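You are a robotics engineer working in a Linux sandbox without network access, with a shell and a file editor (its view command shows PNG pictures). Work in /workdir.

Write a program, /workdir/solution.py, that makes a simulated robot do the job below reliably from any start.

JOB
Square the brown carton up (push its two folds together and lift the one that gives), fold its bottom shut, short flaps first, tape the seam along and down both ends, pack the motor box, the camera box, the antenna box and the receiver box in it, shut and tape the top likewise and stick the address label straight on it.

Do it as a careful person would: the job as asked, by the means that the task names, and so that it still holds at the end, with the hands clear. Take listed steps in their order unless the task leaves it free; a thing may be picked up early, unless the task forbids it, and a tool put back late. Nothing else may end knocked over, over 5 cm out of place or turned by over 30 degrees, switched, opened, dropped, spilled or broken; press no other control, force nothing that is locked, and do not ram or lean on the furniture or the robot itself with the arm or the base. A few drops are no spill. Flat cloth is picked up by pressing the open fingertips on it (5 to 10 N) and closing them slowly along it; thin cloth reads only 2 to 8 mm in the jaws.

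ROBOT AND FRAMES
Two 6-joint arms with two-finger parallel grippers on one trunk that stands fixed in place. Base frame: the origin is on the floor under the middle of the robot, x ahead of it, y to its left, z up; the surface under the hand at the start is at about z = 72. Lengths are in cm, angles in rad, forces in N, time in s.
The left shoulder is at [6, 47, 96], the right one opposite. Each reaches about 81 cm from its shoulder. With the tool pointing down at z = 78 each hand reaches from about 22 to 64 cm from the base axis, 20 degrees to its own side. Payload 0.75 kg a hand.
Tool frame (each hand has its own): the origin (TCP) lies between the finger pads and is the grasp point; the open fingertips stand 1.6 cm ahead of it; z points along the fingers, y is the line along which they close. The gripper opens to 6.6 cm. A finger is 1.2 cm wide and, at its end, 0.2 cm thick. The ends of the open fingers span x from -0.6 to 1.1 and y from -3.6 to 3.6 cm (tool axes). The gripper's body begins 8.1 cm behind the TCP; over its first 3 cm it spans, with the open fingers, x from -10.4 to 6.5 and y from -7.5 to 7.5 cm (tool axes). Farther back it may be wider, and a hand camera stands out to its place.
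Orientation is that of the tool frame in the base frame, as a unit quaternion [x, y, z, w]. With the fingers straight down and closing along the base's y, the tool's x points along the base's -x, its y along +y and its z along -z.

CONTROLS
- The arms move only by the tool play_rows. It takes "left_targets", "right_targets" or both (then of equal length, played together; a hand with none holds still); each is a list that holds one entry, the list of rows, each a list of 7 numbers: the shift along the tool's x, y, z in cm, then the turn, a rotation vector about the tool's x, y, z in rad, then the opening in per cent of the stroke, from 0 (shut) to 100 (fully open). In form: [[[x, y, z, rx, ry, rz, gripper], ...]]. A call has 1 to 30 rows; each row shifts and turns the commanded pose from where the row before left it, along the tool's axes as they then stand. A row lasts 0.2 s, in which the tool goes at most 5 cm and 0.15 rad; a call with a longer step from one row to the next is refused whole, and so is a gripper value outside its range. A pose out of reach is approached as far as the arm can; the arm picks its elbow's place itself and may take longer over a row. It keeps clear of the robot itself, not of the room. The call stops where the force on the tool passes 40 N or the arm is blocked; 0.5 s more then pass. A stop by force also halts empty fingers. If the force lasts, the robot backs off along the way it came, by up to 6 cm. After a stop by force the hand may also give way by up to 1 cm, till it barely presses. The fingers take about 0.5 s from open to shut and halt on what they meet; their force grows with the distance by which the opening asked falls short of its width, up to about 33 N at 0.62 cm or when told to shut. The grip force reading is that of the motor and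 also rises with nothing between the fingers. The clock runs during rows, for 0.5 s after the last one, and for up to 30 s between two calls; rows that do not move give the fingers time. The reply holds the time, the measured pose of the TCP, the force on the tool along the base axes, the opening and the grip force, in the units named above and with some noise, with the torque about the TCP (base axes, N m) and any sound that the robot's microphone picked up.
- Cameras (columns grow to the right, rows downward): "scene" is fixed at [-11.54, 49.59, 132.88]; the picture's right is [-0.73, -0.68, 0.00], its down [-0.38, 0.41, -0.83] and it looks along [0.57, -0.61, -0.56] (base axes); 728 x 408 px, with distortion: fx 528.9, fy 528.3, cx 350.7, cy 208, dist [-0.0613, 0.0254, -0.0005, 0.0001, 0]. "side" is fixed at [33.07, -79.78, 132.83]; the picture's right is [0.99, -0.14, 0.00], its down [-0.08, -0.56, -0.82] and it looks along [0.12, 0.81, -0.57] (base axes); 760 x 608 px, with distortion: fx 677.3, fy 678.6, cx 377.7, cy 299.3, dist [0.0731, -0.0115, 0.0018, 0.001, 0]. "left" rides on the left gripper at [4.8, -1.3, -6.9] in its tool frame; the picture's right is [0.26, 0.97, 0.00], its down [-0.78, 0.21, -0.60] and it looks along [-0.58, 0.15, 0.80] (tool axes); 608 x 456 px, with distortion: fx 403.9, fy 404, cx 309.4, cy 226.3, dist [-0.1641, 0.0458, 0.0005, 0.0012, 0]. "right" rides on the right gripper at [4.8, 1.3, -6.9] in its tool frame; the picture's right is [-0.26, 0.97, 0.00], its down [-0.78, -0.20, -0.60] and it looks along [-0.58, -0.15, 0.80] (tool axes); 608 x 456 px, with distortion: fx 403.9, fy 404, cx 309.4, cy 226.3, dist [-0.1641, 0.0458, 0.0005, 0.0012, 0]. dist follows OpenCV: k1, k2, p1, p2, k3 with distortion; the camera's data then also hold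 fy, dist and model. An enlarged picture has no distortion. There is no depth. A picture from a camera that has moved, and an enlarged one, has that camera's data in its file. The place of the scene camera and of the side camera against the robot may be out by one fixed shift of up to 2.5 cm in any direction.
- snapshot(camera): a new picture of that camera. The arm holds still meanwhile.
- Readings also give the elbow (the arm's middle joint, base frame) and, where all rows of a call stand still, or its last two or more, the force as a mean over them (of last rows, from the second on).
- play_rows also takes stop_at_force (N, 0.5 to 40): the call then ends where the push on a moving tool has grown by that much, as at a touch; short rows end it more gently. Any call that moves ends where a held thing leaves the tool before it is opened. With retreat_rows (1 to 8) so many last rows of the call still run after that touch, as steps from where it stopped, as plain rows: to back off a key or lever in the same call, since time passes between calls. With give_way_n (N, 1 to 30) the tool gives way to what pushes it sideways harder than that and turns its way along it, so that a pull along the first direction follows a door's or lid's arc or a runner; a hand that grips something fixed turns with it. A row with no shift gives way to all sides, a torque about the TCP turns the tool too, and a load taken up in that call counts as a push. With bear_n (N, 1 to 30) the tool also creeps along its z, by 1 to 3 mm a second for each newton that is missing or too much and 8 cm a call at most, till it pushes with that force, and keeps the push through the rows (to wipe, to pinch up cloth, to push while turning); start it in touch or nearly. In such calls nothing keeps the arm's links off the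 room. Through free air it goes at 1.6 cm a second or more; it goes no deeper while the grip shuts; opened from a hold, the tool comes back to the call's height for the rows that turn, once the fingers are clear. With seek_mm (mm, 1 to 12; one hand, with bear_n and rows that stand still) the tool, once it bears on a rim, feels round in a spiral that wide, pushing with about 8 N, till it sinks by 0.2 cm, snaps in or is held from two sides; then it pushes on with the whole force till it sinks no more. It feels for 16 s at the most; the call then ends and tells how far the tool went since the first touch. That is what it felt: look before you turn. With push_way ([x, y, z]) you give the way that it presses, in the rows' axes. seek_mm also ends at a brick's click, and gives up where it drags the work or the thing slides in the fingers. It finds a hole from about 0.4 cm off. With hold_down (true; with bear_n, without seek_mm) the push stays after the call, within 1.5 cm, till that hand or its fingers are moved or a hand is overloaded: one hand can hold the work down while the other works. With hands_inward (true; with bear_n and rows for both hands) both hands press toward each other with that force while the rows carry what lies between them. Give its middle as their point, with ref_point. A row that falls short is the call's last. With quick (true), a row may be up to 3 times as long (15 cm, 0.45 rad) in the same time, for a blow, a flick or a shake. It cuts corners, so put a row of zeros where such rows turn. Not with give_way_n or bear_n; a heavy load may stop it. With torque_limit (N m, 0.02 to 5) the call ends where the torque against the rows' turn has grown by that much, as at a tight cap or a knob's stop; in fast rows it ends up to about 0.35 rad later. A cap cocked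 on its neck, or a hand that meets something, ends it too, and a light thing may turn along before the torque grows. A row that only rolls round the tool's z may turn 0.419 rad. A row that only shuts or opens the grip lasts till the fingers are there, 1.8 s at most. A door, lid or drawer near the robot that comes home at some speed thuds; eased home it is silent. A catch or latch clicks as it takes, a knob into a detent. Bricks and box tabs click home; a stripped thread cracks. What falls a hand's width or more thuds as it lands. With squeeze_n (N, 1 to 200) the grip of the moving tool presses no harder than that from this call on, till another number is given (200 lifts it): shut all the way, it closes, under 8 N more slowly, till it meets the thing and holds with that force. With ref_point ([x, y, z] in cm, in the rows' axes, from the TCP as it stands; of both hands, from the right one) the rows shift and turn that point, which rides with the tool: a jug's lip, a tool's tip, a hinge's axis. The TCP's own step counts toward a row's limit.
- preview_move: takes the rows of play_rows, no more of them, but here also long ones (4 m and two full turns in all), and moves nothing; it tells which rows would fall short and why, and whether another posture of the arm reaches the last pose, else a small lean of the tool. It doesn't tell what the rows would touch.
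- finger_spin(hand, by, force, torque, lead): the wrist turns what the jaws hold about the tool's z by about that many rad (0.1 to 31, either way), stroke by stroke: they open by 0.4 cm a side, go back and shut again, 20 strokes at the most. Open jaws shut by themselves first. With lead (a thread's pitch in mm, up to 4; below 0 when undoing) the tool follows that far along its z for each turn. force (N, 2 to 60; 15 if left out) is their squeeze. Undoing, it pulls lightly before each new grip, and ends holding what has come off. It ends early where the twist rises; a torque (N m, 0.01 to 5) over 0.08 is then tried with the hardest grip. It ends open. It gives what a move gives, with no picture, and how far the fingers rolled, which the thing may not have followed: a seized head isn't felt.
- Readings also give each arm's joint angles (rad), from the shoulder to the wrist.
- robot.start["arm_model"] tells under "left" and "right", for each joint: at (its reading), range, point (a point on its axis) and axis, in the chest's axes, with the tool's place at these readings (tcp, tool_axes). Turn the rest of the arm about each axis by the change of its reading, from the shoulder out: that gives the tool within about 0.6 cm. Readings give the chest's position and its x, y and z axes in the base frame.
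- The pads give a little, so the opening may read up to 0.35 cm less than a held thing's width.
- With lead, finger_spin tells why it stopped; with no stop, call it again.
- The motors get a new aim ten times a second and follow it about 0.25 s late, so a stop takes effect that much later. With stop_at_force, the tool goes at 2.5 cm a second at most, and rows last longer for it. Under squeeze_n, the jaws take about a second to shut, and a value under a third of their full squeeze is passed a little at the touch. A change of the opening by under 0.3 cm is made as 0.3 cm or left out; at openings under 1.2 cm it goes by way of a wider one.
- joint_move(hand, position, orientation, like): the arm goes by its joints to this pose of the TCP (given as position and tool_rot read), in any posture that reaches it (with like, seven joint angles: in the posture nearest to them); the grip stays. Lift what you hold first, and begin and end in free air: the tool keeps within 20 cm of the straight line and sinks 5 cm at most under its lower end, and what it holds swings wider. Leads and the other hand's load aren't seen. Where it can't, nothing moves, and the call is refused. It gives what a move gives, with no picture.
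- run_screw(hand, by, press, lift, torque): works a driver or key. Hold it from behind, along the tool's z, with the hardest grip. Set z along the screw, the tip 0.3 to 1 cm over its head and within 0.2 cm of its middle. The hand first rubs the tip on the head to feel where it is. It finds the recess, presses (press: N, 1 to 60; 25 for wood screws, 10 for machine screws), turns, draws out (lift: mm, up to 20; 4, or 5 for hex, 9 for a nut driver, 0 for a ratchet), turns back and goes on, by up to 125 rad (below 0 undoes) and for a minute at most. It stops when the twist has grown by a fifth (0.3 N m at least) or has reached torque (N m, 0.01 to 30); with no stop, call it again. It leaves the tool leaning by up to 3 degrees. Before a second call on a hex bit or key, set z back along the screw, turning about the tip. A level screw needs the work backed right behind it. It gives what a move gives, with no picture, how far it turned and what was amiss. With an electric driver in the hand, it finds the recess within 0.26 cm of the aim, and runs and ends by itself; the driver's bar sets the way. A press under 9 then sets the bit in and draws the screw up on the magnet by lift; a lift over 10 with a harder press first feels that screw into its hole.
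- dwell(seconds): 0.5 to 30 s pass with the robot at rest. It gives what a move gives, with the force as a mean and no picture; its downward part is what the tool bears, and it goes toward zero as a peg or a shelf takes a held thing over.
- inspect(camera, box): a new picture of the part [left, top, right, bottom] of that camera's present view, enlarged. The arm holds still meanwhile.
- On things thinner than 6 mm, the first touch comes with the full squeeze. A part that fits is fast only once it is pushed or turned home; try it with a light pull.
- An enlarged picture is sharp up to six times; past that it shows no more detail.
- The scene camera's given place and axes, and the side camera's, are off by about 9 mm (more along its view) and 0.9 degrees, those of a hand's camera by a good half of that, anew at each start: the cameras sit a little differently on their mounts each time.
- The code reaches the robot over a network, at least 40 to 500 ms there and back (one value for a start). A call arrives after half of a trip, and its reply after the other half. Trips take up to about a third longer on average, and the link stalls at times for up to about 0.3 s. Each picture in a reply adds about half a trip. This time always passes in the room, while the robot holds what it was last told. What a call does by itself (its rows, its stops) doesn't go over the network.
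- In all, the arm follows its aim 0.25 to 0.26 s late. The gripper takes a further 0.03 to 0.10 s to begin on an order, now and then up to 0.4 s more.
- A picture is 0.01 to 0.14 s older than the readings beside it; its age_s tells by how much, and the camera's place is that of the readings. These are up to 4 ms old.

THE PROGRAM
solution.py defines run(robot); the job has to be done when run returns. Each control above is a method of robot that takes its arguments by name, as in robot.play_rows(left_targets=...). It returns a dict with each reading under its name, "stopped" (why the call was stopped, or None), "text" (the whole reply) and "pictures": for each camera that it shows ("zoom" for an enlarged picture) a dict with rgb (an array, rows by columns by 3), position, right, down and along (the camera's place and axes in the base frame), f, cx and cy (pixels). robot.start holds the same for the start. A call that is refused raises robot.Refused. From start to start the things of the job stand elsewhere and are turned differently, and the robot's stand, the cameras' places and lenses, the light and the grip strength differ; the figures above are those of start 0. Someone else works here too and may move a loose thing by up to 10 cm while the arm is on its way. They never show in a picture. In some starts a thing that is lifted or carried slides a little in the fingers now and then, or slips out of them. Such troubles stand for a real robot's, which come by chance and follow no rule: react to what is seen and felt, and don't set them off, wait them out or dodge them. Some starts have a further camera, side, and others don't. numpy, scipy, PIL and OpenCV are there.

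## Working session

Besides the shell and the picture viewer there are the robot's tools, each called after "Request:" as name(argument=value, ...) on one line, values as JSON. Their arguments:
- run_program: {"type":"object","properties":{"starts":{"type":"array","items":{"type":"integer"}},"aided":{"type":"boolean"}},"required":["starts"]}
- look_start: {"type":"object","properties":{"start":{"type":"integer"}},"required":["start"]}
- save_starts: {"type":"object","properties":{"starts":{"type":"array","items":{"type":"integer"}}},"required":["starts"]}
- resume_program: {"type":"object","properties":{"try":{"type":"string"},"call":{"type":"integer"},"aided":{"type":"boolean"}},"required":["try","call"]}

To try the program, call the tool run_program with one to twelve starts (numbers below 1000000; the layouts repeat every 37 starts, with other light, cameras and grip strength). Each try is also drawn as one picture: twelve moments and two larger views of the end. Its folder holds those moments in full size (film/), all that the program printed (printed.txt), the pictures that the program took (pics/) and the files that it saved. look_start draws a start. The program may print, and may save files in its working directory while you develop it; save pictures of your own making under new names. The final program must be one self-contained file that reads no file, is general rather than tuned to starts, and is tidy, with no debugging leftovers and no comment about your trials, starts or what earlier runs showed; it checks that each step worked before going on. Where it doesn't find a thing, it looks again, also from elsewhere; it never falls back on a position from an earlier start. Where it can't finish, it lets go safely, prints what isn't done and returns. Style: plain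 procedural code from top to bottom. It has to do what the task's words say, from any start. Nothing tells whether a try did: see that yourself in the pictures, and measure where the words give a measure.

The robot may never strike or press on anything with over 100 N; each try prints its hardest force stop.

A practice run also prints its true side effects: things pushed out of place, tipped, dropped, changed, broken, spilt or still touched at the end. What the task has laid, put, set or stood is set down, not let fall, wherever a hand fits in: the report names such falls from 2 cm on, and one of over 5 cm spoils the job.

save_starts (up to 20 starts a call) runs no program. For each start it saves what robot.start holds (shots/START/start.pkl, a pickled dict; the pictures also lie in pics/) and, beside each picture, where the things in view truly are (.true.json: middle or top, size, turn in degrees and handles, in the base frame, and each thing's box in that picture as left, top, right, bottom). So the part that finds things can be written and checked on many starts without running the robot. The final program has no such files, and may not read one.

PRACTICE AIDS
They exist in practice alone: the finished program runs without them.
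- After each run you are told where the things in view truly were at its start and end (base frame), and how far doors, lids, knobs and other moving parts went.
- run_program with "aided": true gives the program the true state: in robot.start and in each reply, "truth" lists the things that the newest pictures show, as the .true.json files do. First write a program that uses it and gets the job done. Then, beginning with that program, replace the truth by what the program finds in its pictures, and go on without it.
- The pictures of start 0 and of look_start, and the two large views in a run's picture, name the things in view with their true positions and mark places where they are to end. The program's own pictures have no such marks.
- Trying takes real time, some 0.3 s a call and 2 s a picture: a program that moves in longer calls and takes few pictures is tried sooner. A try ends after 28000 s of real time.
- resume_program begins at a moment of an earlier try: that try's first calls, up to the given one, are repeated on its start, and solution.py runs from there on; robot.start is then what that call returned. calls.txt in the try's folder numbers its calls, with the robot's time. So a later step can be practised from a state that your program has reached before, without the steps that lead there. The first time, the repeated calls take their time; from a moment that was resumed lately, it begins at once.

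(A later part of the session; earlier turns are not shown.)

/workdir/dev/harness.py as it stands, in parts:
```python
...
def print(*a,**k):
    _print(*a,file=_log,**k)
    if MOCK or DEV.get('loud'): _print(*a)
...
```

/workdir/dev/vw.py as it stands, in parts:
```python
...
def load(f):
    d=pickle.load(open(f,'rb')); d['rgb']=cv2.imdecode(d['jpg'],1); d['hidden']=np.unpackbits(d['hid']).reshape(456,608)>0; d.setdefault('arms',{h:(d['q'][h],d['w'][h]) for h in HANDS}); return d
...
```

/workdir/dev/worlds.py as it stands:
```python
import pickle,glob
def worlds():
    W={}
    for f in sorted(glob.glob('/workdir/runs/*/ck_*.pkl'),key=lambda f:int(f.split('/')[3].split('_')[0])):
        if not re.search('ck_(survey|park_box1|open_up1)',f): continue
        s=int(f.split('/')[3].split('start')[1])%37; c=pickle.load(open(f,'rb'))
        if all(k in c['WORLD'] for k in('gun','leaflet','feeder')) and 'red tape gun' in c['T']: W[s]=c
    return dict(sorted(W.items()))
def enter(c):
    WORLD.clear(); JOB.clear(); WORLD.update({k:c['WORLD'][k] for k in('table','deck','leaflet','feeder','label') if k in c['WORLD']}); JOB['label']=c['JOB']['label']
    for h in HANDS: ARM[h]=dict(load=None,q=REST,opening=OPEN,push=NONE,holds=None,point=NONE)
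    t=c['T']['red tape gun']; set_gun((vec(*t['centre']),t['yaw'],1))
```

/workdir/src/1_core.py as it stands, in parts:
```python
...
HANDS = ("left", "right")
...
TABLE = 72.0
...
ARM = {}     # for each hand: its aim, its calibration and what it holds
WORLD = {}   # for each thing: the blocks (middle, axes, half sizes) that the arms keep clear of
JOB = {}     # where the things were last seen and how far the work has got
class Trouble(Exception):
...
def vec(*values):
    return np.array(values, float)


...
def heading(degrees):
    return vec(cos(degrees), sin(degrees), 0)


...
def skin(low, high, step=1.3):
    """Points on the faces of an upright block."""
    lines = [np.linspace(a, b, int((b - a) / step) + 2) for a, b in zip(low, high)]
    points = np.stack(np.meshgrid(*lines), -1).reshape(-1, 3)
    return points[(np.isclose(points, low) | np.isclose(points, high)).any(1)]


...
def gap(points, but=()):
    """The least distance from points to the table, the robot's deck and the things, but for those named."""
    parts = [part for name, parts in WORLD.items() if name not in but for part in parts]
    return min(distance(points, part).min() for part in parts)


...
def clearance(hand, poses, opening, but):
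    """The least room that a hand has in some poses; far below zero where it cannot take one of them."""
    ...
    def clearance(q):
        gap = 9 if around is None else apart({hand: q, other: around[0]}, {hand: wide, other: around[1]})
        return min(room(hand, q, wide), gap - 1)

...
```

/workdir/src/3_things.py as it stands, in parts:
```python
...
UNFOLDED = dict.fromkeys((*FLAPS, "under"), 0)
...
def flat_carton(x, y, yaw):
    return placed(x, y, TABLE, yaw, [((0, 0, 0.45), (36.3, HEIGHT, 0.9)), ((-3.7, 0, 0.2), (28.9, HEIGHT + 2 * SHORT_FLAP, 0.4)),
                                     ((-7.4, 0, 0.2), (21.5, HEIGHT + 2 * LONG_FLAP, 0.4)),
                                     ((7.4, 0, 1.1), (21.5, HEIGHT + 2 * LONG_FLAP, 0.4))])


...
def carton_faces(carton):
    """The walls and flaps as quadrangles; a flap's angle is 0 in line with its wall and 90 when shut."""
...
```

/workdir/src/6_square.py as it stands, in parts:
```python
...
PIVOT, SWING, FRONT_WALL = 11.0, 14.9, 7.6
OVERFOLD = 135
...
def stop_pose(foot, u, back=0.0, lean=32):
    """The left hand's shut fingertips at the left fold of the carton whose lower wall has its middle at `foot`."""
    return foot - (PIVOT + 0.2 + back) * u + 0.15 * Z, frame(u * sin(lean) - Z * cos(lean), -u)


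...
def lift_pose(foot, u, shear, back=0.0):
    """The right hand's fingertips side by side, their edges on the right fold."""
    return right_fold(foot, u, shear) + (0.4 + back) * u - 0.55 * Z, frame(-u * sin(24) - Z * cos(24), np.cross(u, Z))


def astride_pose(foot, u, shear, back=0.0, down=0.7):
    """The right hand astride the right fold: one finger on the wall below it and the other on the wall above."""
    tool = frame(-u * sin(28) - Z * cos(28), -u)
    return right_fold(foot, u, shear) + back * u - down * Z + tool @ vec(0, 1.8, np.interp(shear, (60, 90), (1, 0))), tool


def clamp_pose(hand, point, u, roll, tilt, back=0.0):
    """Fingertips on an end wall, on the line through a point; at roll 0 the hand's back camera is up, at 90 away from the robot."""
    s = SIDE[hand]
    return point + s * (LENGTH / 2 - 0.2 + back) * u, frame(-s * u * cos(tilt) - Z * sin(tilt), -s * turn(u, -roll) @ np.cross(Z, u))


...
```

```bash
cd /workdir && cat src/3_things.py src/4_find.py src/5_boxes.py
```

```text
# ---------------------------------------------------------------- the things

BOXES = {"motor box": ("blue box", (5.2, 5.2, 4.0)), "camera box": ("yellow box", (5.6, 4.4, 3.6)),
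         "antenna box": ("green box", (9.2, 3.8, 2.8)), "receiver box": ("red box", (6.6, 4.4, 2.4))}
LENGTH, BREADTH, HEIGHT, CARD, TOP = 22.74, 15.66, 10.1, 0.36, 5.3
SHORT_FLAP, LONG_FLAP = 6.84, 7.6
FLAPS = ("near", "right", "far", "left")
UNFOLDED = dict.fromkeys((*FLAPS, "under"), 0)
LABEL_HEIGHT, GUN_HEIGHT = 79.5, 74.9
CIRCLE = np.array([heading(angle) for angle in range(0, 360, 20)])


def placed(x, y, z, yaw, parts):
    """Blocks given as (middle, size) in a thing's own axes, put in the base frame."""
    axes = turn(Z, yaw)
    return [block(vec(x, y, z) + axes @ middle, axes, size) for middle, size in parts]


def find_box(name, views, middle, radius):
    """Look for a box within a radius of a point on the surface that it stands on."""
    colour, size = BOXES[name]

    def parts(x, y, yaw):
        return placed(x, y, middle[2], yaw, [(Z * size[2] / 2, size)])

    guess = spot(views, middle[2] + size[2] - 0.5, [(colour, 0, 0, *size[:2], 1), (colour, 0, 0, size[0] + 5, size[1] + 5, -1)],
                 middle, radius, range(0, 180, 10))
    guesses = [guess + (0, 0, more) for more in (0, 45, 90, 135)]
    found, quality = fit(views, lambda *x: [(colour, [corners(part) for part in parts(*x)])], guesses, (0.6, 0.6, 10), 0.3)
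    if quality < 0.2 or not in_view(views, parts(*found)):
        return False
    WORLD[name], JOB[name] = parts(*found), (vec(*found[:2], middle[2]), found[2])
    return True


def flat_carton(x, y, yaw):
    return placed(x, y, TABLE, yaw, [((0, 0, 0.45), (36.3, HEIGHT, 0.9)), ((-3.7, 0, 0.2), (28.9, HEIGHT + 2 * SHORT_FLAP, 0.4)),
                                     ((-7.4, 0, 0.2), (21.5, HEIGHT + 2 * LONG_FLAP, 0.4)),
                                     ((7.4, 0, 1.1), (21.5, HEIGHT + 2 * LONG_FLAP, 0.4))])


def find_flat_carton(views, middle, radius):
    guess = spot(views, TABLE + 0.7, [("brown", 0, 0, 36, 25, 1), ("brown", 0, 0, 42, 31, -0.5)], middle, radius, range(-160, -19, 5))
    found, quality = fit(views, lambda *x: [("brown", [corners(part) for part in flat_carton(*x)])], guess, (1, 1, 3))
    if quality < 0.75 or not in_view(views, flat_carton(*found)):
        return False
    WORLD["carton"], JOB["flat carton"] = flat_carton(*found), (vec(*found[:2], TABLE), found[2])
    return True


def carton_frame(carton):
    """The middle of the carton and its axes: along the seam, across it, and toward the flaps that are worked on."""
    u, place = heading(carton["yaw"]), vec(carton["x"], carton["y"], TABLE)
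    if carton["lying"]:
        return place + BREADTH / 2 * (cos(carton["shear"]) * u + sin(carton["shear"]) * Z), np.column_stack([u, Z, np.cross(u, Z)])
    return place + Z * (HEIGHT / 2 + (0.2 if carton["under"] else LONG_FLAP)), turn(Z, carton["yaw"])


def carton_faces(carton):
    """The walls and flaps as quadrangles; a flap's angle is 0 in line with its wall and 90 when shut."""
    slant = heading(carton["shear"]) * BREADTH / 2
    folds = [X * LENGTH / 2 * a + slant * b for a, b in ((-1, -1), (1, -1), (1, 1), (-1, 1), (-1, -1))]
    faces = []
    for a, b, depth, flap in zip(folds, folds[1:], (LONG_FLAP, SHORT_FLAP) * 2, FLAPS):
        along = unit(b - a)
        inward = vec(-along[1], along[0], 0)
        faces.append([a - Z * HEIGHT / 2, b - Z * HEIGHT / 2, b + Z * HEIGHT / 2, a + Z * HEIGHT / 2])
        for way, angle in ((Z, carton[flap]), (-Z, carton["under"])):
            hinge = way * (HEIGHT / 2 + 0.4 * max(sin(angle), 0))
            rim = hinge + depth * (way * cos(angle) + inward * sin(angle))
            faces.append([a + 0.5 * along + hinge, b - 0.5 * along + hinge, b - 0.5 * along + rim, a + 0.5 * along + rim])
    middle, axes = carton_frame(carton)
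    return middle + np.array(faces) @ axes.T


def set_carton(**changes):
    """Note what is known of the carton, and keep the arms clear of it."""
    carton = JOB["carton"] = {**JOB.get("carton", {}), **changes}
    axes = turn(Z, carton["yaw"])
    local = carton_faces(carton).reshape(-1, 3) @ axes
    WORLD["carton"] = [block(axes @ (local.min(0) + local.max(0)) / 2, axes, np.ptp(local, axis=0))]


def find_carton(free, views, radius):
    """Fit the squared carton's place, and the angles named in `free`, to the pictures."""
    names = [name for name in ("x", "y", "yaw", *free) if name not in FLAPS]
    carton, steps = dict(JOB["carton"]), (1.5, 1.5, 5, 12)[:len(names)]

    def model(*values, **changes):
        faces = carton_faces({**carton, **dict(zip(names, values)), **changes})
        return [("carton", [*faces, faces[::3].reshape(-1, 3)])]

    guess = vec(*[carton[name] for name in names])
    around = [guess + np.pad((*heading(way)[:2] * radius * 0.6, yaw), (0, len(names) - 3)) for way in (0, 90, 180, 270) for yaw in (-30, 30)]
    around += [guess + (0, aside, 0, 30 - guess[3]) for aside in (-8, 0, 8) if "shear" in free]
    for guesses, least in ((guess, 0.88), ([guess, *around], 0.77)):
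        found, quality = fit(views, model, guesses, steps)
        flaps = [flap for flap in FLAPS if flap in free]
        for flap in flaps * 2:
            expected = JOB["carton"][flap]
            carton[flap] = max(expected + np.arange(-180, 181, 6), key=lambda angle: -1e9 if not -95 < angle < 100 else
                               agreement(views, model(*found, **{flap: angle}))[0] - 2 * abs(angle - expected))
            found, quality = fit(views, model, found, np.divide(steps, 2)) if flap == flaps[-1] else (found, quality)
        if quality > least and all(found[3:] < 100):
            set_carton(**{**carton, **dict(zip(names, found)), "match": agreement(views, model(*found))[0]})
            return in_view(views, WORLD["carton"])
    return False


def find_label(views, middle, radius, least=0.45):
    """Look for the label on its feeder; its yaw points toward the feeder."""
    def parts(x, y, yaw):
        return placed(x, y, LABEL_HEIGHT, yaw, [((0, 0, 0), (9, 6, 0.05)), ((4.15, 0, -3.75), (10.9, 11.7, 7.5))])

    patches = [("white", 1.5, 0, 6, 6, 1.5), ("dark", 7.2, 0, 5, 11.5, 1), ("dark", 2, 4.5, 6, 2.6, 0.5), ("dark", 2, -4.5, 6, 2.6, 0.5)]
    guess = spot(views, LABEL_HEIGHT, patches, middle, radius, range(-50, 51, 5))
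    found, quality = fit(views, lambda *x: [(colour, [corners(part)]) for colour, part in zip(("white", "dark"), parts(*x))],
                         guess, (0.6, 0.6, 4))
    if quality < least or not in_view(views, parts(*found)[:1]):
        return False
    WORLD["label"], WORLD["feeder"] = parts(*found)[:1], placed(*found[:2], LABEL_HEIGHT, found[2], [((3.8, 0, -3.75), (12, 11.8, 7.5))])
    JOB["label"] = vec(*found[:2], LABEL_HEIGHT), found[2]
    return True


def gun_frame(origin, yaw, up):
    """The origin and axes of the lying tape gun: x runs from the handle to the roller, z points up (1) or down (-1) from its open side."""
    return origin, turn(Z, yaw) * (1, up, up)


def gun_layers(origin, axes):
    """The tape gun's coloured parts as seen from above; where its side plate lies on top, it hides most of the roll."""
    def drum(radius, low, high):
        points = np.vstack([vec(3.85, 1, z * axes[2, 2]) + radius * CIRCLE for z in (low, high)])
        points[:, 1] = points[:, 1].clip(min=-9 if axes[2, 2] > 0 else 2.3)
        return origin + points @ axes.T

    handle = corners(block(origin + axes @ vec(-8.55, -1.6, 0), axes, (12.6, 2.1, 3.4)))
    return [("red", [drum(3.55, 2.4, 2.5), handle]), ("orange", [drum(5.4, -2.4, 2.4)])]


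def gun_parts(origin, axes):
    parts = [((-8.5, -1.6, 0), (12.8, 2.2, 3.6)), ((3.85, 1, 0), (10.7, 6, 5.8)), ((3.85, 1, 0), (6, 10.7, 5.8)), ((11.4, -3.2, 0), (8.6, 6.1, 5.8))]
    return [block(origin + axes @ middle, axes, size) for middle, size in parts]


def fit_gun(views, origin, yaw, up):
    """The gun's place near a guess, and how well it fits."""
    def model(x, y, yaw):
        return gun_layers(*gun_frame(vec(x, y, GUN_HEIGHT), yaw, up))

    (x, y, yaw), quality = fit(views, model, (*origin[:2], yaw), (0.6, 0.6, 3), 0.2)
    return (vec(x, y, GUN_HEIGHT), yaw, up), quality


def set_gun(place):
    JOB["gun"], WORLD["gun"] = place, gun_parts(*gun_frame(*place))


def find_gun(views, middle, radius):
    """Look for the tape gun within a radius of a point; once it has slipped from the hand, it may lie any way and on either side."""
    rolls = {1: [("red", 3.85, 1, 5, 5, 1), ("orange", 3.85, 1, 11, 11, 1.5)], -1: [("red", 3.85, -3.3, 4, 2, 0.5), ("orange", 3.85, -4.5, 9, 4, 1)]}
    sides, widest = ((1, -1), 180) if "gun slipped" in JOB else ((1,), 60)
    fits = []
    for up in sides:
        patches = rolls[up] + [("red", -8.5, -1.6 * up, 12, 2, 1), ("red", -8.5, -1.6 * up, 14, 7, -1)]
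        *origin, yaw = spot(views, TABLE + 4.5, patches, middle, radius, range(-widest, widest, 5))
        fits.append(fit_gun(views, origin, yaw, up))
    place, quality = max(fits, key=lambda found: agreement(views, gun_layers(*gun_frame(*found[0])))[0])
    if quality < 0.4 or not in_view(views, gun_parts(*gun_frame(*place))[:2]):
        return False
    set_gun(place)
    return True


def find_leaflet(points):
    """The tall leaflet at the back, as a block behind the leaning plane that holds the most landmarks."""
    points = np.array([point for point in points if point[0] > 55 and abs(point[1] + 15) < 45 and gap(point[None]) > 1.8]).reshape(-1, 3)
    planes = []
    for yaw in range(-40, 41, 2):
        depths = points @ turn(Z, yaw) @ turn(Y, 20) @ X
        planes += [(np.sum(np.abs(depths - depth) < 0.6), yaw, depth) for depth in depths[::10]]
    count, yaw, depth = max(planes, default=(0, 0, 0))
    if count < 40:
        return block((80, -15, TABLE), np.eye(3), (36, 70, 56))
    axes = turn(Z, yaw) @ turn(Y, 20)
    local = points @ axes
    left = np.percentile(local[np.abs(local[:, 0] - depth) < 0.6, 1], 95) + 3
    foot = (TABLE - depth * axes[2, 0]) / axes[2, 2]
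    return block(axes @ vec(depth + 10, left - 23, foot + 13), axes, (20, 46, 32))


# ---------------------------------------------------------------- looking

SIGHT = {hand: frame(vec(-0.43, -0.12 * SIDE[hand], 0.9), Y) for hand in HANDS}
SURVEY = {
    "left": [(0.78, 0.15, 1.3, 0.42, 1.1, 1.03), (0.77, 0.53, 0.82, 0.11, 1.68, 0.44), (0.65, 0.6, 1.08, 0.06, 1.23, -0.9),
             (0.86, 0.19, 1.18, -0.58, 1.79, -1.64), (0.99, 0.34, 1.65, -1.13, 1.08, -0.97), (0.91, 0.19, 1.77, -0.53, 0.74, -0.89),
             (-0.03, 0.02, 1.83, 0.98, 1.67, 0.28), (-0.45, 0.14, 2.23, 1.61, 1.62, 0.32)],
    "right": [(0.82, 0.2, 1.48, -0.1, 1.56, 1.27), (0.21, 0.03, 1.75, 0.89, 1.37, 1.0), (-0.14, 0.06, 1.6, 1.15, 1.26, 1.27),
              (-0.36, 0.51, 1.62, 1.42, 1.83, 0.97), (-0.44, 0.07, 1.52, 0.26, 2.0, -0.37), (0.16, 0.02, 2.07, 0.86, 1.04, -0.89),
              (0.74, 0.12, 1.47, -0.1, 1.21, -0.61), (0.64, 0.59, 0.84, 0.22, 1.54, -0.29)]}


def viewpoint(hand, point, far, around, used, line):
    """The nearest free posture from which a hand's camera sees a point, not close to the places used before.

    Where a line is given, the camera looks along it from its own end if it can.
    """
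    options = []
    for slope, azimuth, roll in itertools.product((48, 60, 72), range(0, 360, 30), range(0, 360, 30)):
        eye = point + far * (cos(slope) * heading(azimuth) + sin(slope) * Z)
        tool = frame(point - eye, heading(roll + 15)) @ SIGHT[hand].T
        q = inverse(hand, eye - tool @ LENS[hand], tool)
        if q is not None and ease(hand, q) > 0.2 and abs(q[3]) < 2 and all(norm(eye - other) > far / 2 for other in used):
            askew = 0.01 * abs(slope - 60) if line is None else 0.05 * slope + 0.04 * abs(wrap(azimuth - bearing(SIDE[hand] * line)))
            options.append((effort(q, ARM[hand]["q"]) + askew, eye, q))
    other_arm = cKDTree(np.vstack(body(OTHER[hand], around, OPEN)))
    for _, eye, q in sorted(options, key=lambda option: option[0]):
        sight = np.linspace(point, eye, 12)
        if (room(hand, q, OPEN) > 3 and other_arm.query(np.vstack(body(hand, q, OPEN) + [sight[4:]]))[0].min() > 5.5
                and gap(sight[2:], ("carton", "gun")) > 1):
            return q, eye
    return None, None


def locate(name, find, hands, point, far, line=None):
    """Look at a point with some hands' cameras till `find` makes out the thing, each time from elsewhere and farther off."""
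    used, views = [], []
    for more in (0, 6, 14, 20):
        postures = {hand: ARM[hand]["q"] if hand in hands or busy(hand) else REST for hand in HANDS}
        ready = []
        for hand in hands:
            q, eye = viewpoint(hand, point, far + more, postures[OTHER[hand]], used, line)
            if q is not None:
                postures[hand], ready, used = q, ready + [hand], used + [eye]
        travel({hand: (q, OPEN) for hand, q in postures.items() if not busy(hand)})
        views = [view for view in views if view["hand"] not in ready] + [picture(hand) for hand in ready]
        if views and find(views, 12 + more):
            return views
    raise Trouble(f"the {name} is not to be seen")


def look_round():
    """Calibrate the arms from pictures all round the table and find the things in them."""
    WORLD["unseen"] = [block((50, 0, TABLE), np.eye(3), (80, 200, 22)), block((80, 0, TABLE), np.eye(3), (36, 200, 56))]
    views = []
    for order in (1, -1):
        for postures in list(zip(*SURVEY.values()))[::order]:
            travel({hand: (np.array(q) - (0, 0.1 * (order < 0), 0, 0, 0, 0), OPEN) for hand, q in zip(HANDS, postures)})
            views += [picture(hand) for hand in HANDS]
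        points = calibrate(views)
        if points is not None:
            break
    else:
        raise Trouble("the pictures do not show enough to calibrate the arms")
    searches = {"label": (find_label, "left", vec(55, 16, LABEL_HEIGHT), 22), "gun": (find_gun, "right", vec(50, -55, TABLE), 22),
                "flat carton": (find_flat_carton, "right", vec(44, -22, TABLE), 22)}
    searches.update({name: (partial(find_box, name), "left", vec(43, 12, TABLE), 32) for name in BOXES})
    for name, (find, hand, middle, radius) in searches.items():
        if not find(views, middle, radius):
            locate(name, lambda views, _: find(views, middle, radius), [hand], middle, 42)
    del WORLD["unseen"]
    WORLD["leaflet"] = [find_leaflet(points)]


# ---------------------------------------------------------------- the boxes

PARKING = [vec(x, y, DECK) for x in (3.5, 13.5) for y in (4.8, -4.8, -14.4)]


def locate_box(name, hands):
    middle = JOB[name][0]
    hand = min(hands, key=lambda hand: norm(middle - shoulder(hand)) + 5 * SIDE[hand])
    return locate(name, lambda views, radius: find_box(name, views, middle, radius), [hand], middle + 2 * Z, 30)


def box_pose(place, tip, tool):
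    """A pose given in the axes of a box that stands at a place (middle of its foot, yaw), put in the base frame."""
    middle, yaw = place
    return middle + turn(Z, yaw) @ tip, turn(Z, yaw) @ tool


def best_grasp(name, place):
    """The roomiest way to take a box from the table: (merit, hand, tip, tool, opening), in the axes of the box."""
    size = vec(*BOXES[name][1])
    options = []
    for across, skew, roll, tilt, slide, spare in itertools.product(
            (X, -X, Y, -Y), (0, -18, 18), (0, -13, 13), (0, -20, 20, -35, 35, -48, 48), (0, -1, 1), (2.4, 1.3)):
        closing, along = turn(Z, skew) @ across, np.cross(across, Z)
        wide = abs(across @ size) / cos(skew) / cos(roll) + 2 * abs(sin(skew))
        if wide < 5.8:
            tool = turn(along, roll) @ frame(np.cross(closing, Z) * sin(tilt) - Z * cos(tilt), closing)
            opening = min(wide + spare, OPEN)
            tip = (Z * max(size[2] - 2.2, 0.95, 0.8 + opening / 2 * abs(sin(roll)))
                   + along * (slide * (abs(along @ size) / 2 - 1.4) + along @ tool[:, 2]))
            awkward = 0.01 * abs(tilt) + 0.25 * abs(slide) + 0.02 * abs(skew) + 0.04 * abs(roll)
            options.append((0.5 * (opening - wide) - awkward, tip, tool, opening))
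    best = (-9.0, None, None, None, None)
    for (merit, tip, tool, opening), hand in itertools.product(sorted(options, key=lambda option: -option[0]), HANDS):
        if merit + 1.5 > best[0]:
            clear = clearance(hand, [above(*box_pose(place, tip, tool), rise) for rise in (0, 3, 6)], opening, (name, "carton"))
            if clear > 0.15:
                merit += min(clear, 1.5) - 0.1 * (box_pose(place, tip, tool)[1][:, 0] @ vec(1, 0, 1) > 0)
                best = max(best, (merit, hand, tip, tool, opening), key=lambda option: option[0])
    return best


def best_push(name):
    """The push that brings a box to the best place for a grasp: (merit there, hand, tool, from, to, force downward).

    Where the fingers have no room behind the box, they bear on its top and draw it along.
    """
    (middle, yaw), size = JOB[name], vec(*BOXES[name][1])
    points = middle + skin(size * (-0.5, -0.5, 0), size * (0.5, 0.5, 1)) @ turn(Z, yaw).T
    best = (-9.0, None, None, None, None, None)
    for way in map(heading, range(0, 360, 30)):
        if middle[0] + 6 * way[0] < min(middle[0], 38) or min(gap(points + k * way, (name, "table", "carton")) - min(0.8, 0.2 * k) for k in (2, 4, 6)) < 0:
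            continue
        rim = (size[:2] / 2 / (np.abs(way @ turn(Z, yaw))[:2] + 1e-6)).min()
        pushes = []
        for hand, tilt, azimuth, roll in itertools.product(HANDS, (-25, -10, 10, 25, 38, 48), (-50, -25, 0, 25, 50), (0, 90, -90)):
            lean = bearing(middle - shoulder(hand)) + azimuth
            tool = frame(heading(lean) * sin(tilt) - Z * cos(tilt), heading(lean + 90 + roll))
            behind = middle + Z - (rim + 1.5 + max(0, -way @ tool[:, 2]) * 1.5 * size[2]) * way
            for start, force in [(behind, 0)] * (tilt > 0) + [(middle + size[2] * Z - 0.6 * way, 6)] * (tilt < 20):
                poses = [above(start, tool, rise) for rise in (0, 3, 6)] + [(start + 4 * way, tool), (start + 7.5 * way, tool)]
                clear = clearance(hand, poses, 0, (name, "carton"))
                if clear > 0.8 and (force or clearance(hand, poses[:2], 0, ("carton",)) > 0.3):
                    pushes.append((min(clear, 2) - 0.02 * abs(tilt) - force, hand, tool, start, start + 7.5 * way, force))
        if pushes:
            push = max(pushes, key=lambda push: push[0])[1:]
            merit = best_grasp(name, (middle + 5 * way, yaw))[0] - 0.5 * (gap(points + 5 * way, set(WORLD) - {"carton"}) < 0.5) - 0.15 * push[-1]
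            best = max(best, (merit, *push), key=lambda option: option[0])
    return best


def reach_alone(hand, tip, tool, opening):
    travel({hand: (inverse(hand, tip, tool), opening), OTHER[hand]: (REST, OPEN)})


def push_box(hand, tool, start, end, force):
    back = end + (0.2 * Z if force else unit(start - end))
    reach_alone(hand, *above(start, tool, 6), 0)
    go(hand, *above(start, tool, 1.5))
    settle(hand)
    move({hand: at(start, push=-force * Z)}, {hand: at(end)}, speed=1.2)
    move({hand: at(back, push=NONE)}, {hand: at(*above(back, tool, 6))})


def take_box(name, views, hand, tip, tool, opening):
    """Take a box by a grasp given in its axes and lift it clear."""
    size, (middle, yaw) = vec(*BOXES[name][1]), JOB[name]
    reach_alone(hand, *above(*box_pose(JOB[name], tip, tool), 6), opening)
    found = find_box(name, views + [dict(picture(hand), close=True)], middle, 3)
    turned = wrap(JOB[name][1] - yaw, 90 if size[0] == size[1] else 180)
    if not found or norm(JOB[name][0] - middle) > 1.2 or abs(turned) > 15:
        raise Trouble(f"the {name} is no longer where it was")
    JOB[name] = JOB[name][0], yaw + turned
    grasp = box_pose(JOB[name], tip, tool)
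    go(hand, *above(*grasp, 3))
    settle(hand)
    go(hand, *grasp, speed=1.2)
    grip(hand, 0, 4)
    check_hold(hand, name)
    ARM[hand].update(load=(skin(size * (-0.5, -0.5, 0), size * (0.5, 0.5, 1)) - tip) @ tool, holds=(name, tip, tool, opening))
    WORLD.pop(name, None)
    go(hand, *above(*grasp, 6), speed=1.5)
    check_hold(hand, name)


def check_hold(hand, name):
    if width(hand) < 1.5:
        raise Trouble(f"the {hand} hand does not hold the {name}")


def put_on_deck(hand):
    """Set the box that a hand holds on the robot's deck; the back row is filled first, to leave room for a hand that leans."""
    name, tip, tool, opening = ARM[hand]["holds"]
    size, options = vec(*BOXES[name][1]), []
    for (rank, middle), yaw in itertools.product(enumerate(PARKING), range(0, 360, 45)):
        poses = [above(*box_pose((middle, yaw), tip, tool), rise) for rise in (0, 6)]
        if clearance(hand, poses, opening, ("deck",)) > 0.7:
            askew = 20 * (yaw % 90 > 0) + 4 * (yaw % 180 > 0 and size[0] > size[1])
            options.append((effort(inverse(hand, *poses[1]), ARM[hand]["q"]) + 3 * max(0, poses[1][1][0, 2]) + askew + 5 * rank, (middle, yaw)))
    if not options:
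        raise Trouble(f"there is no room for the {name} on the deck")
    place = min(options, key=lambda option: option[0])[1]
    tip, tool = box_pose(place, tip, tool)
    reach({hand: at(tip + 6 * Z, tool)})
    go(hand, tip + 1.5 * Z)
    go(hand, tip - 0.1 * Z, speed=0.7)
    check_hold(hand, name)
    release(hand, opening)
    JOB[name], WORLD[name] = place, placed(*place[0], place[1], [(Z * size[2] / 2, size)])
    go(hand, *above(tip, tool, 6))


def park_box():
    """Put the box that is easiest to take on the robot's deck, out of the carton's way and in reach of the right hand."""
    name = max(BOXES, key=lambda name: best_grasp(name, JOB[name])[0] if JOB[name][0][2] == TABLE else -99)
    for pushes in range(4):
        views = locate_box(name, HANDS)
        if JOB[name][0][2] == DECK:
            return
        merit, hand, tip, tool, opening = best_grasp(name, JOB[name])
        better, *push = best_push(name) if merit < 1.6 and pushes < 3 else (merit,)
        if better < merit + 0.4:
            break
        push_box(*push)
    if hand is None:
        raise Trouble(f"no hand can get at the {name}")
    take_box(name, views, hand, tip, tool, opening)
    put_on_deck(hand)
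```

```bash
cd /workdir && ls -d runs/*start30 runs/*start67 runs/*start26 runs/*start63 2>/dev/null; W=200 dev/lg 137_start67 | sed -n '1,60p' | tail -32
```

```text
runs/053_start26
runs/136_start30
runs/137_start26
runs/137_start67
74.6 camera box err [0.1 0.2] yaw -0.4 q=0.68 
77.7 camera box err [ 0.3 -0. ] yaw -0.6 q=0.78 
CHECKPOINT park_box3 call 53 t=91.5 real=159
95.7 receiver box err [ 0.4 -0.4] yaw 0.7 q=0.70 
99.6 receiver box err [ 0.4 -0.1] yaw 0.1 q=0.77 
CHECKPOINT park_box4 call 68 t=116.7 real=175
123.4 motor box err [ 0.3 -0.3] yaw -0.1 q=0.52 
127.9 motor box err [0.4 0.2] yaw 0.0 q=0.62 
CHECKPOINT open_up1 call 83 t=141.2 real=192
146.4 flat carton err [ 0.3 -0.2] yaw -0.4 q=0.99 
159.3 find_flat_carton flat carton NOT FOUND q=0.99
165.5 flat carton err [ 0. -0.1] yaw -0.7 q=0.98 
182.1 flat carton err [ 0.2 -0.1] yaw -0.1 q=0.99 
194.1 flat carton err [-0. -0.3] yaw -0.5 q=0.98 
200.8 STOP stopped in row 7 (right hand): the force on the tool passed its limit at 43 N (the readings are from after the stop); the commanded pose is now the measured one
TROUBLE 200.8 call 119 open_up:1376 > place_flat_carton:1295 > drag:1271 > move:414 > play:2337 > play:376 stopped in row 7 (right hand): the force on the tool passed its limit at 43 N (the readings a
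open up: stopped in row 7 (right hand): the force on the tool passed its limit at 43 N (the readings are from after the stop); the commanded pose is now the measured one
210.8 flat carton err [0.2 0.1] yaw -0.3 q=0.98 
218.1 STOP stopped in row 8 (right hand): the force on the tool passed its limit at 40 N (the readings are from after the stop); the commanded pose is now the measured one
TROUBLE 218.1 call 130 open_up:1376 > place_flat_carton:1295 > drag:1271 > move:414 > play:2337 > play:376 stopped in row 8 (right hand): the force on the tool passed its limit at 40 N (the readings a
open up: stopped in row 8 (right hand): the force on the tool passed its limit at 40 N (the readings are from after the stop); the commanded pose is now the measured one
229.4 flat carton err [0.1 0. ] yaw -0.2 q=0.99 
235.5 STOP stopped in row 6 (right hand): the force on the tool passed its limit at 42 N (the readings are from after the stop); the commanded pose is now the measured one
TROUBLE 235.5 call 140 open_up:1376 > place_flat_carton:1295 > drag:1271 > move:414 > play:2337 > play:376 stopped in row 6 (right hand): the force on the tool passed its limit at 42 N (the readings a
open up: stopped in row 6 (right hand): the force on the tool passed its limit at 42 N (the readings are from after the stop); the commanded pose is now the measured one
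245.1 flat carton err [0.1 0. ] yaw -0.2 q=0.99 
251.2 STOP stopped in row 8 (right hand): the force on the tool passed its limit at 44 N (the readings are from after the stop); the commanded pose is now the measured one
TROUBLE 251.2 call 150 open_up:1376 > place_flat_carton:1295 > drag:1271 > move:414 > play:2337 > play:376 stopped in row 8 (right hand): the force on the tool passed its limit at 44 N (the readings a
open up: stopped in row 8 (right hand): the force on the tool passed its limit at 44 N (the readings are from after the stop); the commanded pose is now the measured one
carton [38.7, -9.8, 72.2] -98.0 0 Bb=0 Fb~0.1 Lb=0.1 Rb=0
Stopped, because stopped in row 8 (right hand): the force on the tool passed its limit at 44 N (the readings are from after the stop); the commanded pose is now the measured one. Not done: squaring th
CHECKPOINT end call 154 t=256.4 real=302
```

```bash
cd /workdir && cat > dev/t41.py <<'E'
exec(open('worlds.py').read())
def parts(middle,yaw):
    u = heading(yaw); foot = middle - FRONT_WALL * u
    folded = carton_faces(dict(x=foot[0], y=foot[1], yaw=yaw, lying=True, shear=OVERFOLD, **UNFOLDED))
    edges = np.linspace(folded, np.roll(folded, 1, axis=1), 9).reshape(-1, 3)
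    flat=np.vstack([m+skin(-h,h,2)@a.T for m,a,h in flat_carton(*middle[:2],yaw)])
    return np.round([gap(flat,('table','carton')),gap(edges, ("table", "carton")),
             clearance("left", [stop_pose(foot, u, 1.5), stop_pose(foot, u, -1), stop_pose(foot, u, 1.5, 45)], 0, ("carton",)),
             clearance("right", [lift_pose(foot, u, shear, 1.5) for shear in (2, 20, 50, 88)], 2.4, ("carton",)),
             clearance("right", [astride_pose(foot, u, shear, 2) for shear in (25, 60, 100, OVERFOLD)], 3.6, ("carton",))]+[clearance(hand, [clamp_pose(hand, foot + 7.8 * Z, u, 12, 7, back) for back in (0, 3)], 0, ("carton",)) for hand in HANDS],1)
c=pickle.load(open('/workdir/runs/'+sys.argv[1]+'/ck_open_up1.pkl','rb'))
ARM.update(c['ARM']); WORLD.update(c['WORLD']); JOB.update(c['JOB'])
print(JOB['flat carton'])
for x,yaw in ((37.5,-90),(37.5,-83),(36,-90),(35,-90),(36,-85)):
  for y in (-12,-16,-20,-24,-28): print(x,yaw,y,parts(vec(x,y,TABLE),yaw))
E
dev/ex t41.py 137_start67
```

```text
(array([ 42.97, -29.81,  72.  ]), np.float64(-105.12976142151214))
37.5 -90 -12 [-0.4 -0.3  2.1 10.  11.3  6.7  9.7]
37.5 -90 -16 [ 0.2 -0.3  0.7  8.2 10.8  4.3  8. ]
37.5 -90 -20 [ 1.1  0.4 -0.4  5.4  7.6  2.4  4.5]
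37.5 -90 -24 [4.9 0.6 0.1 2.6 5.5 2.3 2.9]
37.5 -90 -28 [4.9 1.6 0.1 0.5 4.2 2.6 2. ]
37.5 -83 -12 [ 1.6  1.3  3.6 11.1 13.   5.7 11.2]
37.5 -83 -16 [  2.3   1.3 -99.    7.2  10.8   5.7   8.1]
37.5 -83 -20 [  2.7   1.2 -99.    3.4   7.4   5.7   4.6]
37.5 -83 -24 [  2.7   1.3 -99.    0.8   5.1   5.7   2.2]
37.5 -83 -28 [  2.7   1.3 -99.   -0.    4.    5.7   1.8]
36 -90 -12 [1.  1.  2.4 8.5 9.8 7.7 8.2]
36 -90 -16 [1.7 1.2 1.3 8.5 9.8 5.7 8.2]
36 -90 -20 [2.4 0.6 0.6 6.4 8.2 3.8 5.3]
36 -90 -24 [3.4 0.6 0.1 3.7 6.2 3.7 3. ]
36 -90 -28 [3.4 2.2 0.1 1.6 5.  4.  2.2]
35 -90 -12 [2.  2.  2.9 7.5 8.9 7.2 7.2]
35 -90 -16 [2.4 2.2 1.7 7.5 8.9 6.6 7.2]
35 -90 -20 [2.4 0.7 0.8 7.  8.7 4.8 6. ]
35 -90 -24 [2.4 1.1 0.3 4.1 6.5 4.7 3.5]
35 -90 -28 [2.4 2.4 0.9 1.7 5.4 5.  2.7]
36 -85 -12 [ 1.8  0.8  4.  10.5 11.6  5.3  9.4]
36 -85 -16 [ 1.8  0.8  2.6  7.8 10.9  5.3  8.2]
36 -85 -20 [  1.8   0.8 -99.    4.6   7.5   5.3   4.5]
36 -85 -24 [  1.8   0.8 -99.    1.9   5.3   5.3   2.4]
36 -85 -28 [  1.8   0.8 -99.    0.    4.1   5.3   2. ]
```

```bash
cd /workdir && ls runs/137_start67 | head -30; grep -n -E '^\s*(11[6-9]|12[0-9]|130)\b' runs/137_start67/calls.txt | cut -c1-420; sed -n 1,200p dev/harness.py
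```

```text
calls.txt
ck_end.pkl
ck_look_round1.pkl
ck_open_up1.pkl
ck_park_box1.pkl
ck_park_box2.pkl
ck_park_box3.pkl
ck_park_box4.pkl
film
film.png
log.txt
pics
printed.txt
solution.py
view_0002.pkl
view_0003.pkl
view_0005.pkl
view_0006.pkl
view_0008.pkl
view_0009.pkl
view_0011.pkl
view_0012.pkl
view_0014.pkl
view_0015.pkl
view_0017.pkl
view_0018.pkl
view_0021.pkl
view_0022.pkl
view_0024.pkl
view_0025.pkl
116:116 197.1 s play_rows
117:117 198.1 s play_rows
118:118 198.8 s play_rows
119:119 200.8 s play_rows
120:120 200.8 s snapshot
121:121 202.1 s play_rows
122:122 204.0 s play_rows
123:123 206.0 s play_rows
124:124 210.8 s play_rows
125:125 210.8 s snapshot
126:126 210.9 s snapshot
127:127 214.1 s play_rows
128:128 215.3 s play_rows
129:129 216.1 s play_rows
130:130 218.1 s play_rows


# ================= development harness
import pickle, time, traceback
np.set_printoptions(precision=2,suppress=True,linewidth=200)
DEV=dict(T={},n=0,views=[],fresh={},t0=time.time())
def _note(r):
    DEV['fresh']={t['name']:t for t in r.get('truth') or []}
    for n,t in DEV['fresh'].items(): DEV['T'][n]=dict(t,at=r.get('time_s',LINK.get('reply',{}).get('time_s',0)))
class Spy:
    def __init__(s,robot): s.robot=robot; s.start=robot.start; s.Refused=robot.Refused; _note(robot.start)
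    def __getattr__(s,name):
        f=getattr(s.robot,name)
        def g(**k):
            DEV['n']+=1; t0=time.time(); r=f(**k); _note(r)
            if time.time()-t0>60:
                print('SLOW call',DEV['n'],name,'%.0f s'%(time.time()-t0)); DEV['slow']=DEV.get('slow',0)+time.time()-t0; DEV['troubles'].append('slow@%d'%DEV['n'])
                if DEV['slow']>400: raise SystemExit('SLOW')
            for l in r.get('text','').split('\n'):
                if l.startswith('heard'): print('     ',r.get('time_s'),l[:90])
            if r.get('stopped'): print('     ',r['time_s'],'STOP',r['stopped'])
            return r
        return g
_picture=picture
def picture(hand):
    v=_picture(hand)
    d={k:x for k,x in v.items() if k in('hand','lens','read','eye','axes','arms')}
    d.update(jpg=cv2.imencode('.png',v['rgb'])[1],hid=np.packbits(v['hidden']),truth=dict(DEV['T']),fresh=list(DEV['fresh']),t=LINK['reply']['time_s'],n=DEV['n'],
             q={h:read_joints(h) for h in HANDS},w={h:width(h) for h in HANDS},ARM={h:dict(ARM[h]) for h in HANDS},WORLD=dict(WORLD),tag=DEV.get('tag'),job={k:x for k,x in JOB.items()})
    pickle.dump(d,open('view_%04d.pkl'%DEV['n'],'wb'))
    return v
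def checkpoint(name):
    pickle.dump(dict(ARM=ARM,WORLD=WORLD,JOB=JOB,reply={k:v for k,v in LINK['reply'].items() if k!='pictures'},n=DEV['n'],T=DEV['T']),open(f'ck_{name}.pkl','wb'))
    print(f'CHECKPOINT {name} call {DEV["n"]} t={LINK["reply"]["time_s"]} real={time.time()-DEV["t0"]:.0f}')
def restore(robot,path):
    c=pickle.load(open('/workdir/runs/'+path,'rb')); WORLD.clear(); ARM.update(c['ARM']); WORLD.update(c['WORLD']); JOB.update(c['JOB']); DEV.update(n=c['n'],T=c['T'])
    LINK.update(robot=Spy(robot),reply=c['reply'],heard=[]); k=JOB.get('carton',{})
    for h in HANDS: ARM[h].setdefault('holds',None)
    d=max(norm(np.subtract(robot.start[h+'_position'],c['reply'][h+'_position'])) for h in HANDS)
    if d>1: raise SystemExit('REPLAY DIVERGED %.1f'%d)
    if 'short' in k: k.update(left=k['short'],right=k.pop('short'),near=k['long'],far=k.pop('long'))
def show(tag,*hs):
    r=LINK['reply']
    for h in hs or HANDS:
        p=pose(h)[0]; print(f"   {tag} t={r['time_s']} {h[0]} p={p.round(1)} p-aim={p-aim(h)[0]} lag={(lag(h)*1000).round().astype(int)} F={np.round(r[h+'_contact_force'])} w={width(h)}")
def spy(cam='scene'):
    LINK['robot'].snapshot(camera=cam)
def angles():
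    T=DEV['T']; ab={'left':'L','right':'R','front':'F','back':'B','bottom':'b','top':'t','wall':'W','flap':''}; now=LINK['reply']['time_s']
    c=T.get('brown carton',{})
    print('   carton',c.get('centre'),c.get('yaw'),c.get('tilt'),' '.join(''.join(ab[w] for w in n.split()[2:])+('=%g' if t['at']>=now-0.5 else '~%g')%t['now'] for n,t in sorted(T.items()) if 'now' in t and n.startswith('brown') and ('top' if JOB['carton']['under'] else 'bottom') in n))
def now(): return LINK['reply']['time_s']
def _watch(fn,key,truth,period,off=lambda t:0,dyaw=0):
    f=globals()[fn]
    def g(*a):
        t0=time.process_time(); ok=f(*a); k=key or a[0]; t=DEV['T'].get(truth or k)
        if not ok: print('    ',now(),fn,k,'NOT FOUND q=%.2f'%DEV.get('q',9))
        elif t: print('    ',now(),k,'err',(JOB[k][0]-t['centre']-off(t))[:2].round(1),'yaw %.1f'%wrap(JOB[k][1]-t['yaw']-dyaw,90 if k=='motor box' else period),'q=%.2f'%DEV.get('q',9),'cpu %.1f'%(time.process_time()-t0),'' if (truth or k) in DEV['fresh'] else '(old)')
        return ok
    globals()[fn]=g
_fit=fit
def fit(*a,**k):
    r=_fit(*a,**k); DEV['q']=r[1]; return r
_watch('find_box',None,None,180); _watch('find_flat_carton','flat carton','brown carton',360,lambda t:7.6*heading(t['yaw']))
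_watch('find_label','label','address label',360,dyaw=90); _watch('find_gun','gun','red tape gun',360)
_fc=find_carton
def find_carton(*a):
    t0=time.process_time(); ok=_fc(*a); c=JOB['carton']; t=DEV['T'].get('brown carton'); m,ax=carton_frame(c); e=''
    if t and 'brown carton' in DEV['fresh']:
        fronts=[m+sg*(BREADTH/2-0.18)*(ax@heading(c['shear'])) for sg in(1,-1)]; e=min((f-t['centre'] for f in fronts),key=norm).round(1); e=f"err {e} yaw {wrap(c['yaw']-t['yaw'],180):.1f}"
    print('    ',now(),'carton','' if ok else 'NOT FOUND',' '.join('%s %.1f'%(k,c[k]) for k in('x','y','yaw')),*('%s%.0f'%(k[0].upper(),c[k]) for k in a[0]),e,'q=%.2f cpu %.1f'%(DEV['q'],time.process_time()-t0)); return ok
MOCK=__import__('os').getcwd()=='/tmp/mock'
_print=print; _log=open('log.txt','w',buffering=1); DEV.update(depth=0,seen={},skip=None,troubles=[],stop=None,ck=None)
def print(*a,**k):
    _print(*a,file=_log,**k)
    if MOCK or DEV.get('loud'): _print(*a)
_run,_attempt,_connect=run,attempt,connect
class Enough(Exception): pass
def attempt(step,*a):
    if DEV['depth'] or step is let_go: return _attempt(_noting(step),*a) if step is not let_go else _attempt(step,*a)
    n=step.__name__; DEV['seen'][n]=DEV['seen'].get(n,0)+1; tag=n+str(DEV['seen'][n])
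    if DEV['skip']:
        if DEV['skip']!=tag and not (n=='park_box' and DEV['skip'].startswith(n)): return
        DEV['skip']=None; restore(LINK['robot'].robot,DEV['ck'])
    elif DEV['stop']==tag: raise Enough()
    else: checkpoint(tag)
    DEV['depth']+=1; DEV['step']=tag
    try: return _attempt(_noting(step),*a)
    finally:
        DEV['depth']-=1
        if 'carton' in JOB and not MOCK: angles()
def _noting(step):
    def f(*a):
        try: return step(*a)
        except (Trouble,LINK['robot'].Refused) as e:
            tb=traceback.extract_tb(e.__traceback__); DEV['troubles'].append('%s@%d %s: %s'%(DEV['step'],DEV['n'],'>'.join(x.name for x in tb[2:5]),str(e)[:60]))
            print('TROUBLE',now(),'call',DEV['n'],' > '.join('%s:%d'%(x.name,x.lineno) for x in tb[1:]),e)
            if not MOCK: spy(); show('at')
            raise
    f.__name__=step.__name__; return f
def connect(robot):
    if DEV['ck']: restore(robot,DEV['ck'])
    else: _connect(Spy(robot))
def whole(robot,ck=None,stop=None):
    DEV.update(ck=ck,skip=ck and ck.split('/ck_')[1][:-4],stop=stop); _run(robot); checkpoint('end')
def run(robot):
    try: main(robot)
    except Enough: checkpoint(DEV['stop'])
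    except Exception:
        e=traceback.format_exc(); print(e); _print(e[-500:])
    _print('END',DEV.get('step'),'t',LINK['reply']['time_s'],'calls',DEV['n'],'real %.0f'%(time.time()-DEV['t0']),*['\n '+t for t in DEV['troubles'][:6]])
if __import__('os').getcwd()=='/tmp/mock':
    def locate(name,find,hands,point,far,line=None):
        postures={hand: ARM[hand]["q"] if hand in hands or busy(hand) else REST for hand in HANDS}
        for hand in hands:
            q,eye=viewpoint(hand,point,far,postures[OTHER[hand]],[],line)
            if q is None: print('MOCK: no viewpoint',name,hand)
            else: postures[hand]=q
        travel({hand: (q, OPEN) for hand, q in postures.items() if not busy(hand)})
        if name=='carton' and JOB.get('carton',{}).get('shear',0)>80: set_carton(shear=90)
        return []
    def settle(*a,**k): pass
    def learn(hand): pass
    def spy(cam=0): pass
    def angles(): pass
    def check_hold(*a): pass
def true_carton():
    t=DEV['T']['brown carton']; c=JOB['carton']; m,ax=carton_frame(c); yaw=c['yaw']+wrap(t['yaw']-c['yaw'],180); u=heading(yaw); v=np.cross(Z,u)
    return min((np.array(t['centre'])+sg*7.65*v for sg in(1,-1)),key=lambda p:norm(p-m)),u,v
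def see(tag):
    spy(); t=DEV['T']['red tape gun']; c=np.array(t['centre']); d=c-t['handles'][0]; tip,tool=pose('right'); old='' if 'red tape gun' in DEV['fresh'] else 'OLD'
    if 'hung' in JOB and ARM['right']['load'] is not None:
        gz=unit(np.cross(d,tool[:,1])); gx=turn(gz,-10.3)@unit(d); gy=np.cross(gz,gx); P=c+14.4*gx-5.05*gy; l=gx@tool; s=''
        if 'carton' in JOB: M,u,v=true_carton(); r=P-M-5.5*Z; s='uvz %s'%vec(r@u,r@v,r[2]).round(1)
        print('  %s t=%s roller'%(tag,now()),s,'swivel %.1f (%.1f) play %.1f'%(np.degrees(np.arctan2(l[0],l[2])),JOB['hung'][0],np.degrees(np.arcsin(l[1]))),'off model',((P-tip)@tool-ARM['right']['point']).round(1),'F',np.round(LINK['reply']['right_contact_force']),'w',width('right'),'grip',LINK['reply']['right_grasp_force'],old)
    else: print('  ',tag,'gun',t['centre'],t['yaw'],t.get('tilt'),old)
def tapes():
    for n,t in DEV['T'].items():
        if 'tape' in n and n!='red tape gun': print('   TAPE',{k:x for k,x in t.items() if k!='box'})
if __import__('os').getcwd()=='/tmp/mock':
    def find_gun(*a): return True
    def find_box(*a): return True
    def find_label(*a): return True
    def picture(h): return {}
    def measure_gun(): note_gun(float(__import__('os').environ.get('SW',-6)),1.8,0.9)
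    def check_gun(): pass
    def see(t): pass
    def pose(hand): return aim(hand)
def log():
    if __import__('os').getcwd()=='/tmp/mock': return
    spy(); M,u,v=true_carton(); print('   M',M,'yaw %.0f'%bearing(u),'tilt',DEV['T']['brown carton']['tilt'],*[f"{h[0]} uvz={((pose(h)[0]-M)@np.column_stack([u,v,Z])).round(1)} err={(pose(h)[0]-aim(h)[0]).round(1)}" for h in HANDS])
def gunlog(tag):
    if __import__('os').getcwd()=='/tmp/mock': return
    spy(); t=DEV['T']['red tape gun']; tip,tool=pose('right'); print('  ',tag,'handle in tool',((np.array(t['handles'][0])-tip)@tool).round(1),'centre',((np.array(t['centre'])-tip)@tool).round(1),'c',t['centre'],'yaw',t['yaw'],'tilt',t.get('tilt'),'w',width('right'),'err',(tip-aim('right')[0]).round(1),'F',np.round(LINK['reply']['right_contact_force']),'' if 'red tape gun' in DEV['fresh'] else 'OLD')
def boxes():
    if __import__('os').getcwd()=='/tmp/mock': return
    M,u,v=true_carton()
    for n in BOXES:
        t=DEV['T'][n]; print('   ',n,((np.array(t['centre'])-M)@np.column_stack([u,v,Z])+(0,0,M[2]-BOXES[n][1][2]/2)).round(1),'yaw %.0f'%wrap(t['yaw']-bearing(u),180),'tilt',t.get('tilt'),'' if n in DEV['fresh'] else 'OLD',end=';')
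    print()
def lab(tag):
    if __import__('os').getcwd()=='/tmp/mock': return
    spy(); t=DEV['T']['address label']; M,u,v=true_carton(); ax=np.column_stack([u,v,Z])
    print('   label',tag,((np.array(t['centre'])-M)@ax).round(1),'askew %.0f'%wrap(t['yaw']+90-bearing(u),180),'tilt',t.get('tilt'),t.get('foot_top_z'),'left tip',((pose('left')[0]-M)@ax).round(1),'M',M.round(1),'' if 'address label' in DEV['fresh'] else 'OLD')
if __import__('os').getcwd()=='/tmp/mock':
    def sees_laid_label(slope): JOB["laid"]=label_place(JOB["pinch"][0]),0; return True
    def agreement(*a): return 1,1
def twlog(tag,plan):
    if __import__('os').getcwd()=='/tmp/mock': return
    spy(); t=DEV['T']['brown carton']; u=heading(t['yaw']); d=lambda f:f('left')[0]-f('right')[0]; m=lambda f:(f('left')[0]+f('right')[0])/2
    print('   tw',tag,'plan %.1f'%plan,'true-plan %.1f'%wrap(t['yaw']-plan,180),'hands-aim %.1f'%wrap(bearing(d(pose))-bearing(d(aim))),'span %.1f'%(norm(d(pose))-norm(d(aim))),'mid err',(m(pose)-m(aim)).round(1),'mid',m(pose).round(1),'true',(t['centre']+7.65*np.cross(u,Z)).round(1))
def flog(tag):
    if MOCK: return
    spy(); M,u,v=true_carton(); print('  ',tag,*[f"{h[0]} err={((pose(h)[0]-aim(h)[0])@np.column_stack([u,v,Z])).round(1)}" for h in HANDS],end=''); angles()
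_play=play
def play(tracks,**o):
    k=DEV.get('film')
    if not k or MOCK or o: return _play(tracks,**o)
    n=max(len(t) for t in tracks.values())
    for i in range(0,n,k):
        _play({h:t[i:i+k] or t[-1:] for h,t in tracks.items()}); T=DEV['T']
        if ARM['right']['holds']==('gun',): see('f%d'%DEV['n']); continue
        spy(); c=T['brown carton']
        print('   film',DEV['n'],c['centre'],c['yaw'],c['tilt'],'S',T.get('brown carton right wall',{}).get('now'),*[f"{h[0]} {pose(h)[0].round(1)} e{(pose(h)[0]-aim(h)[0]).round(1)}" for h in HANDS])
def filmed(name,k):
    f=globals()[name]
    def g(*a,**kw):
        DEV['film']=k
        try: return f(*a,**kw)
        finally: DEV['film']=0
    g.__name__=name; globals()[name]=g
_travel=travel
def travel(g):
    k=DEV.get('film'); DEV['film']=0
    try: return _travel(g)
    finally: DEV['film']=k
_settle=settle
def settle(*a,**kw):
    k=DEV.get('film'); DEV['film']=0
    try: return _settle(*a,**kw)
```

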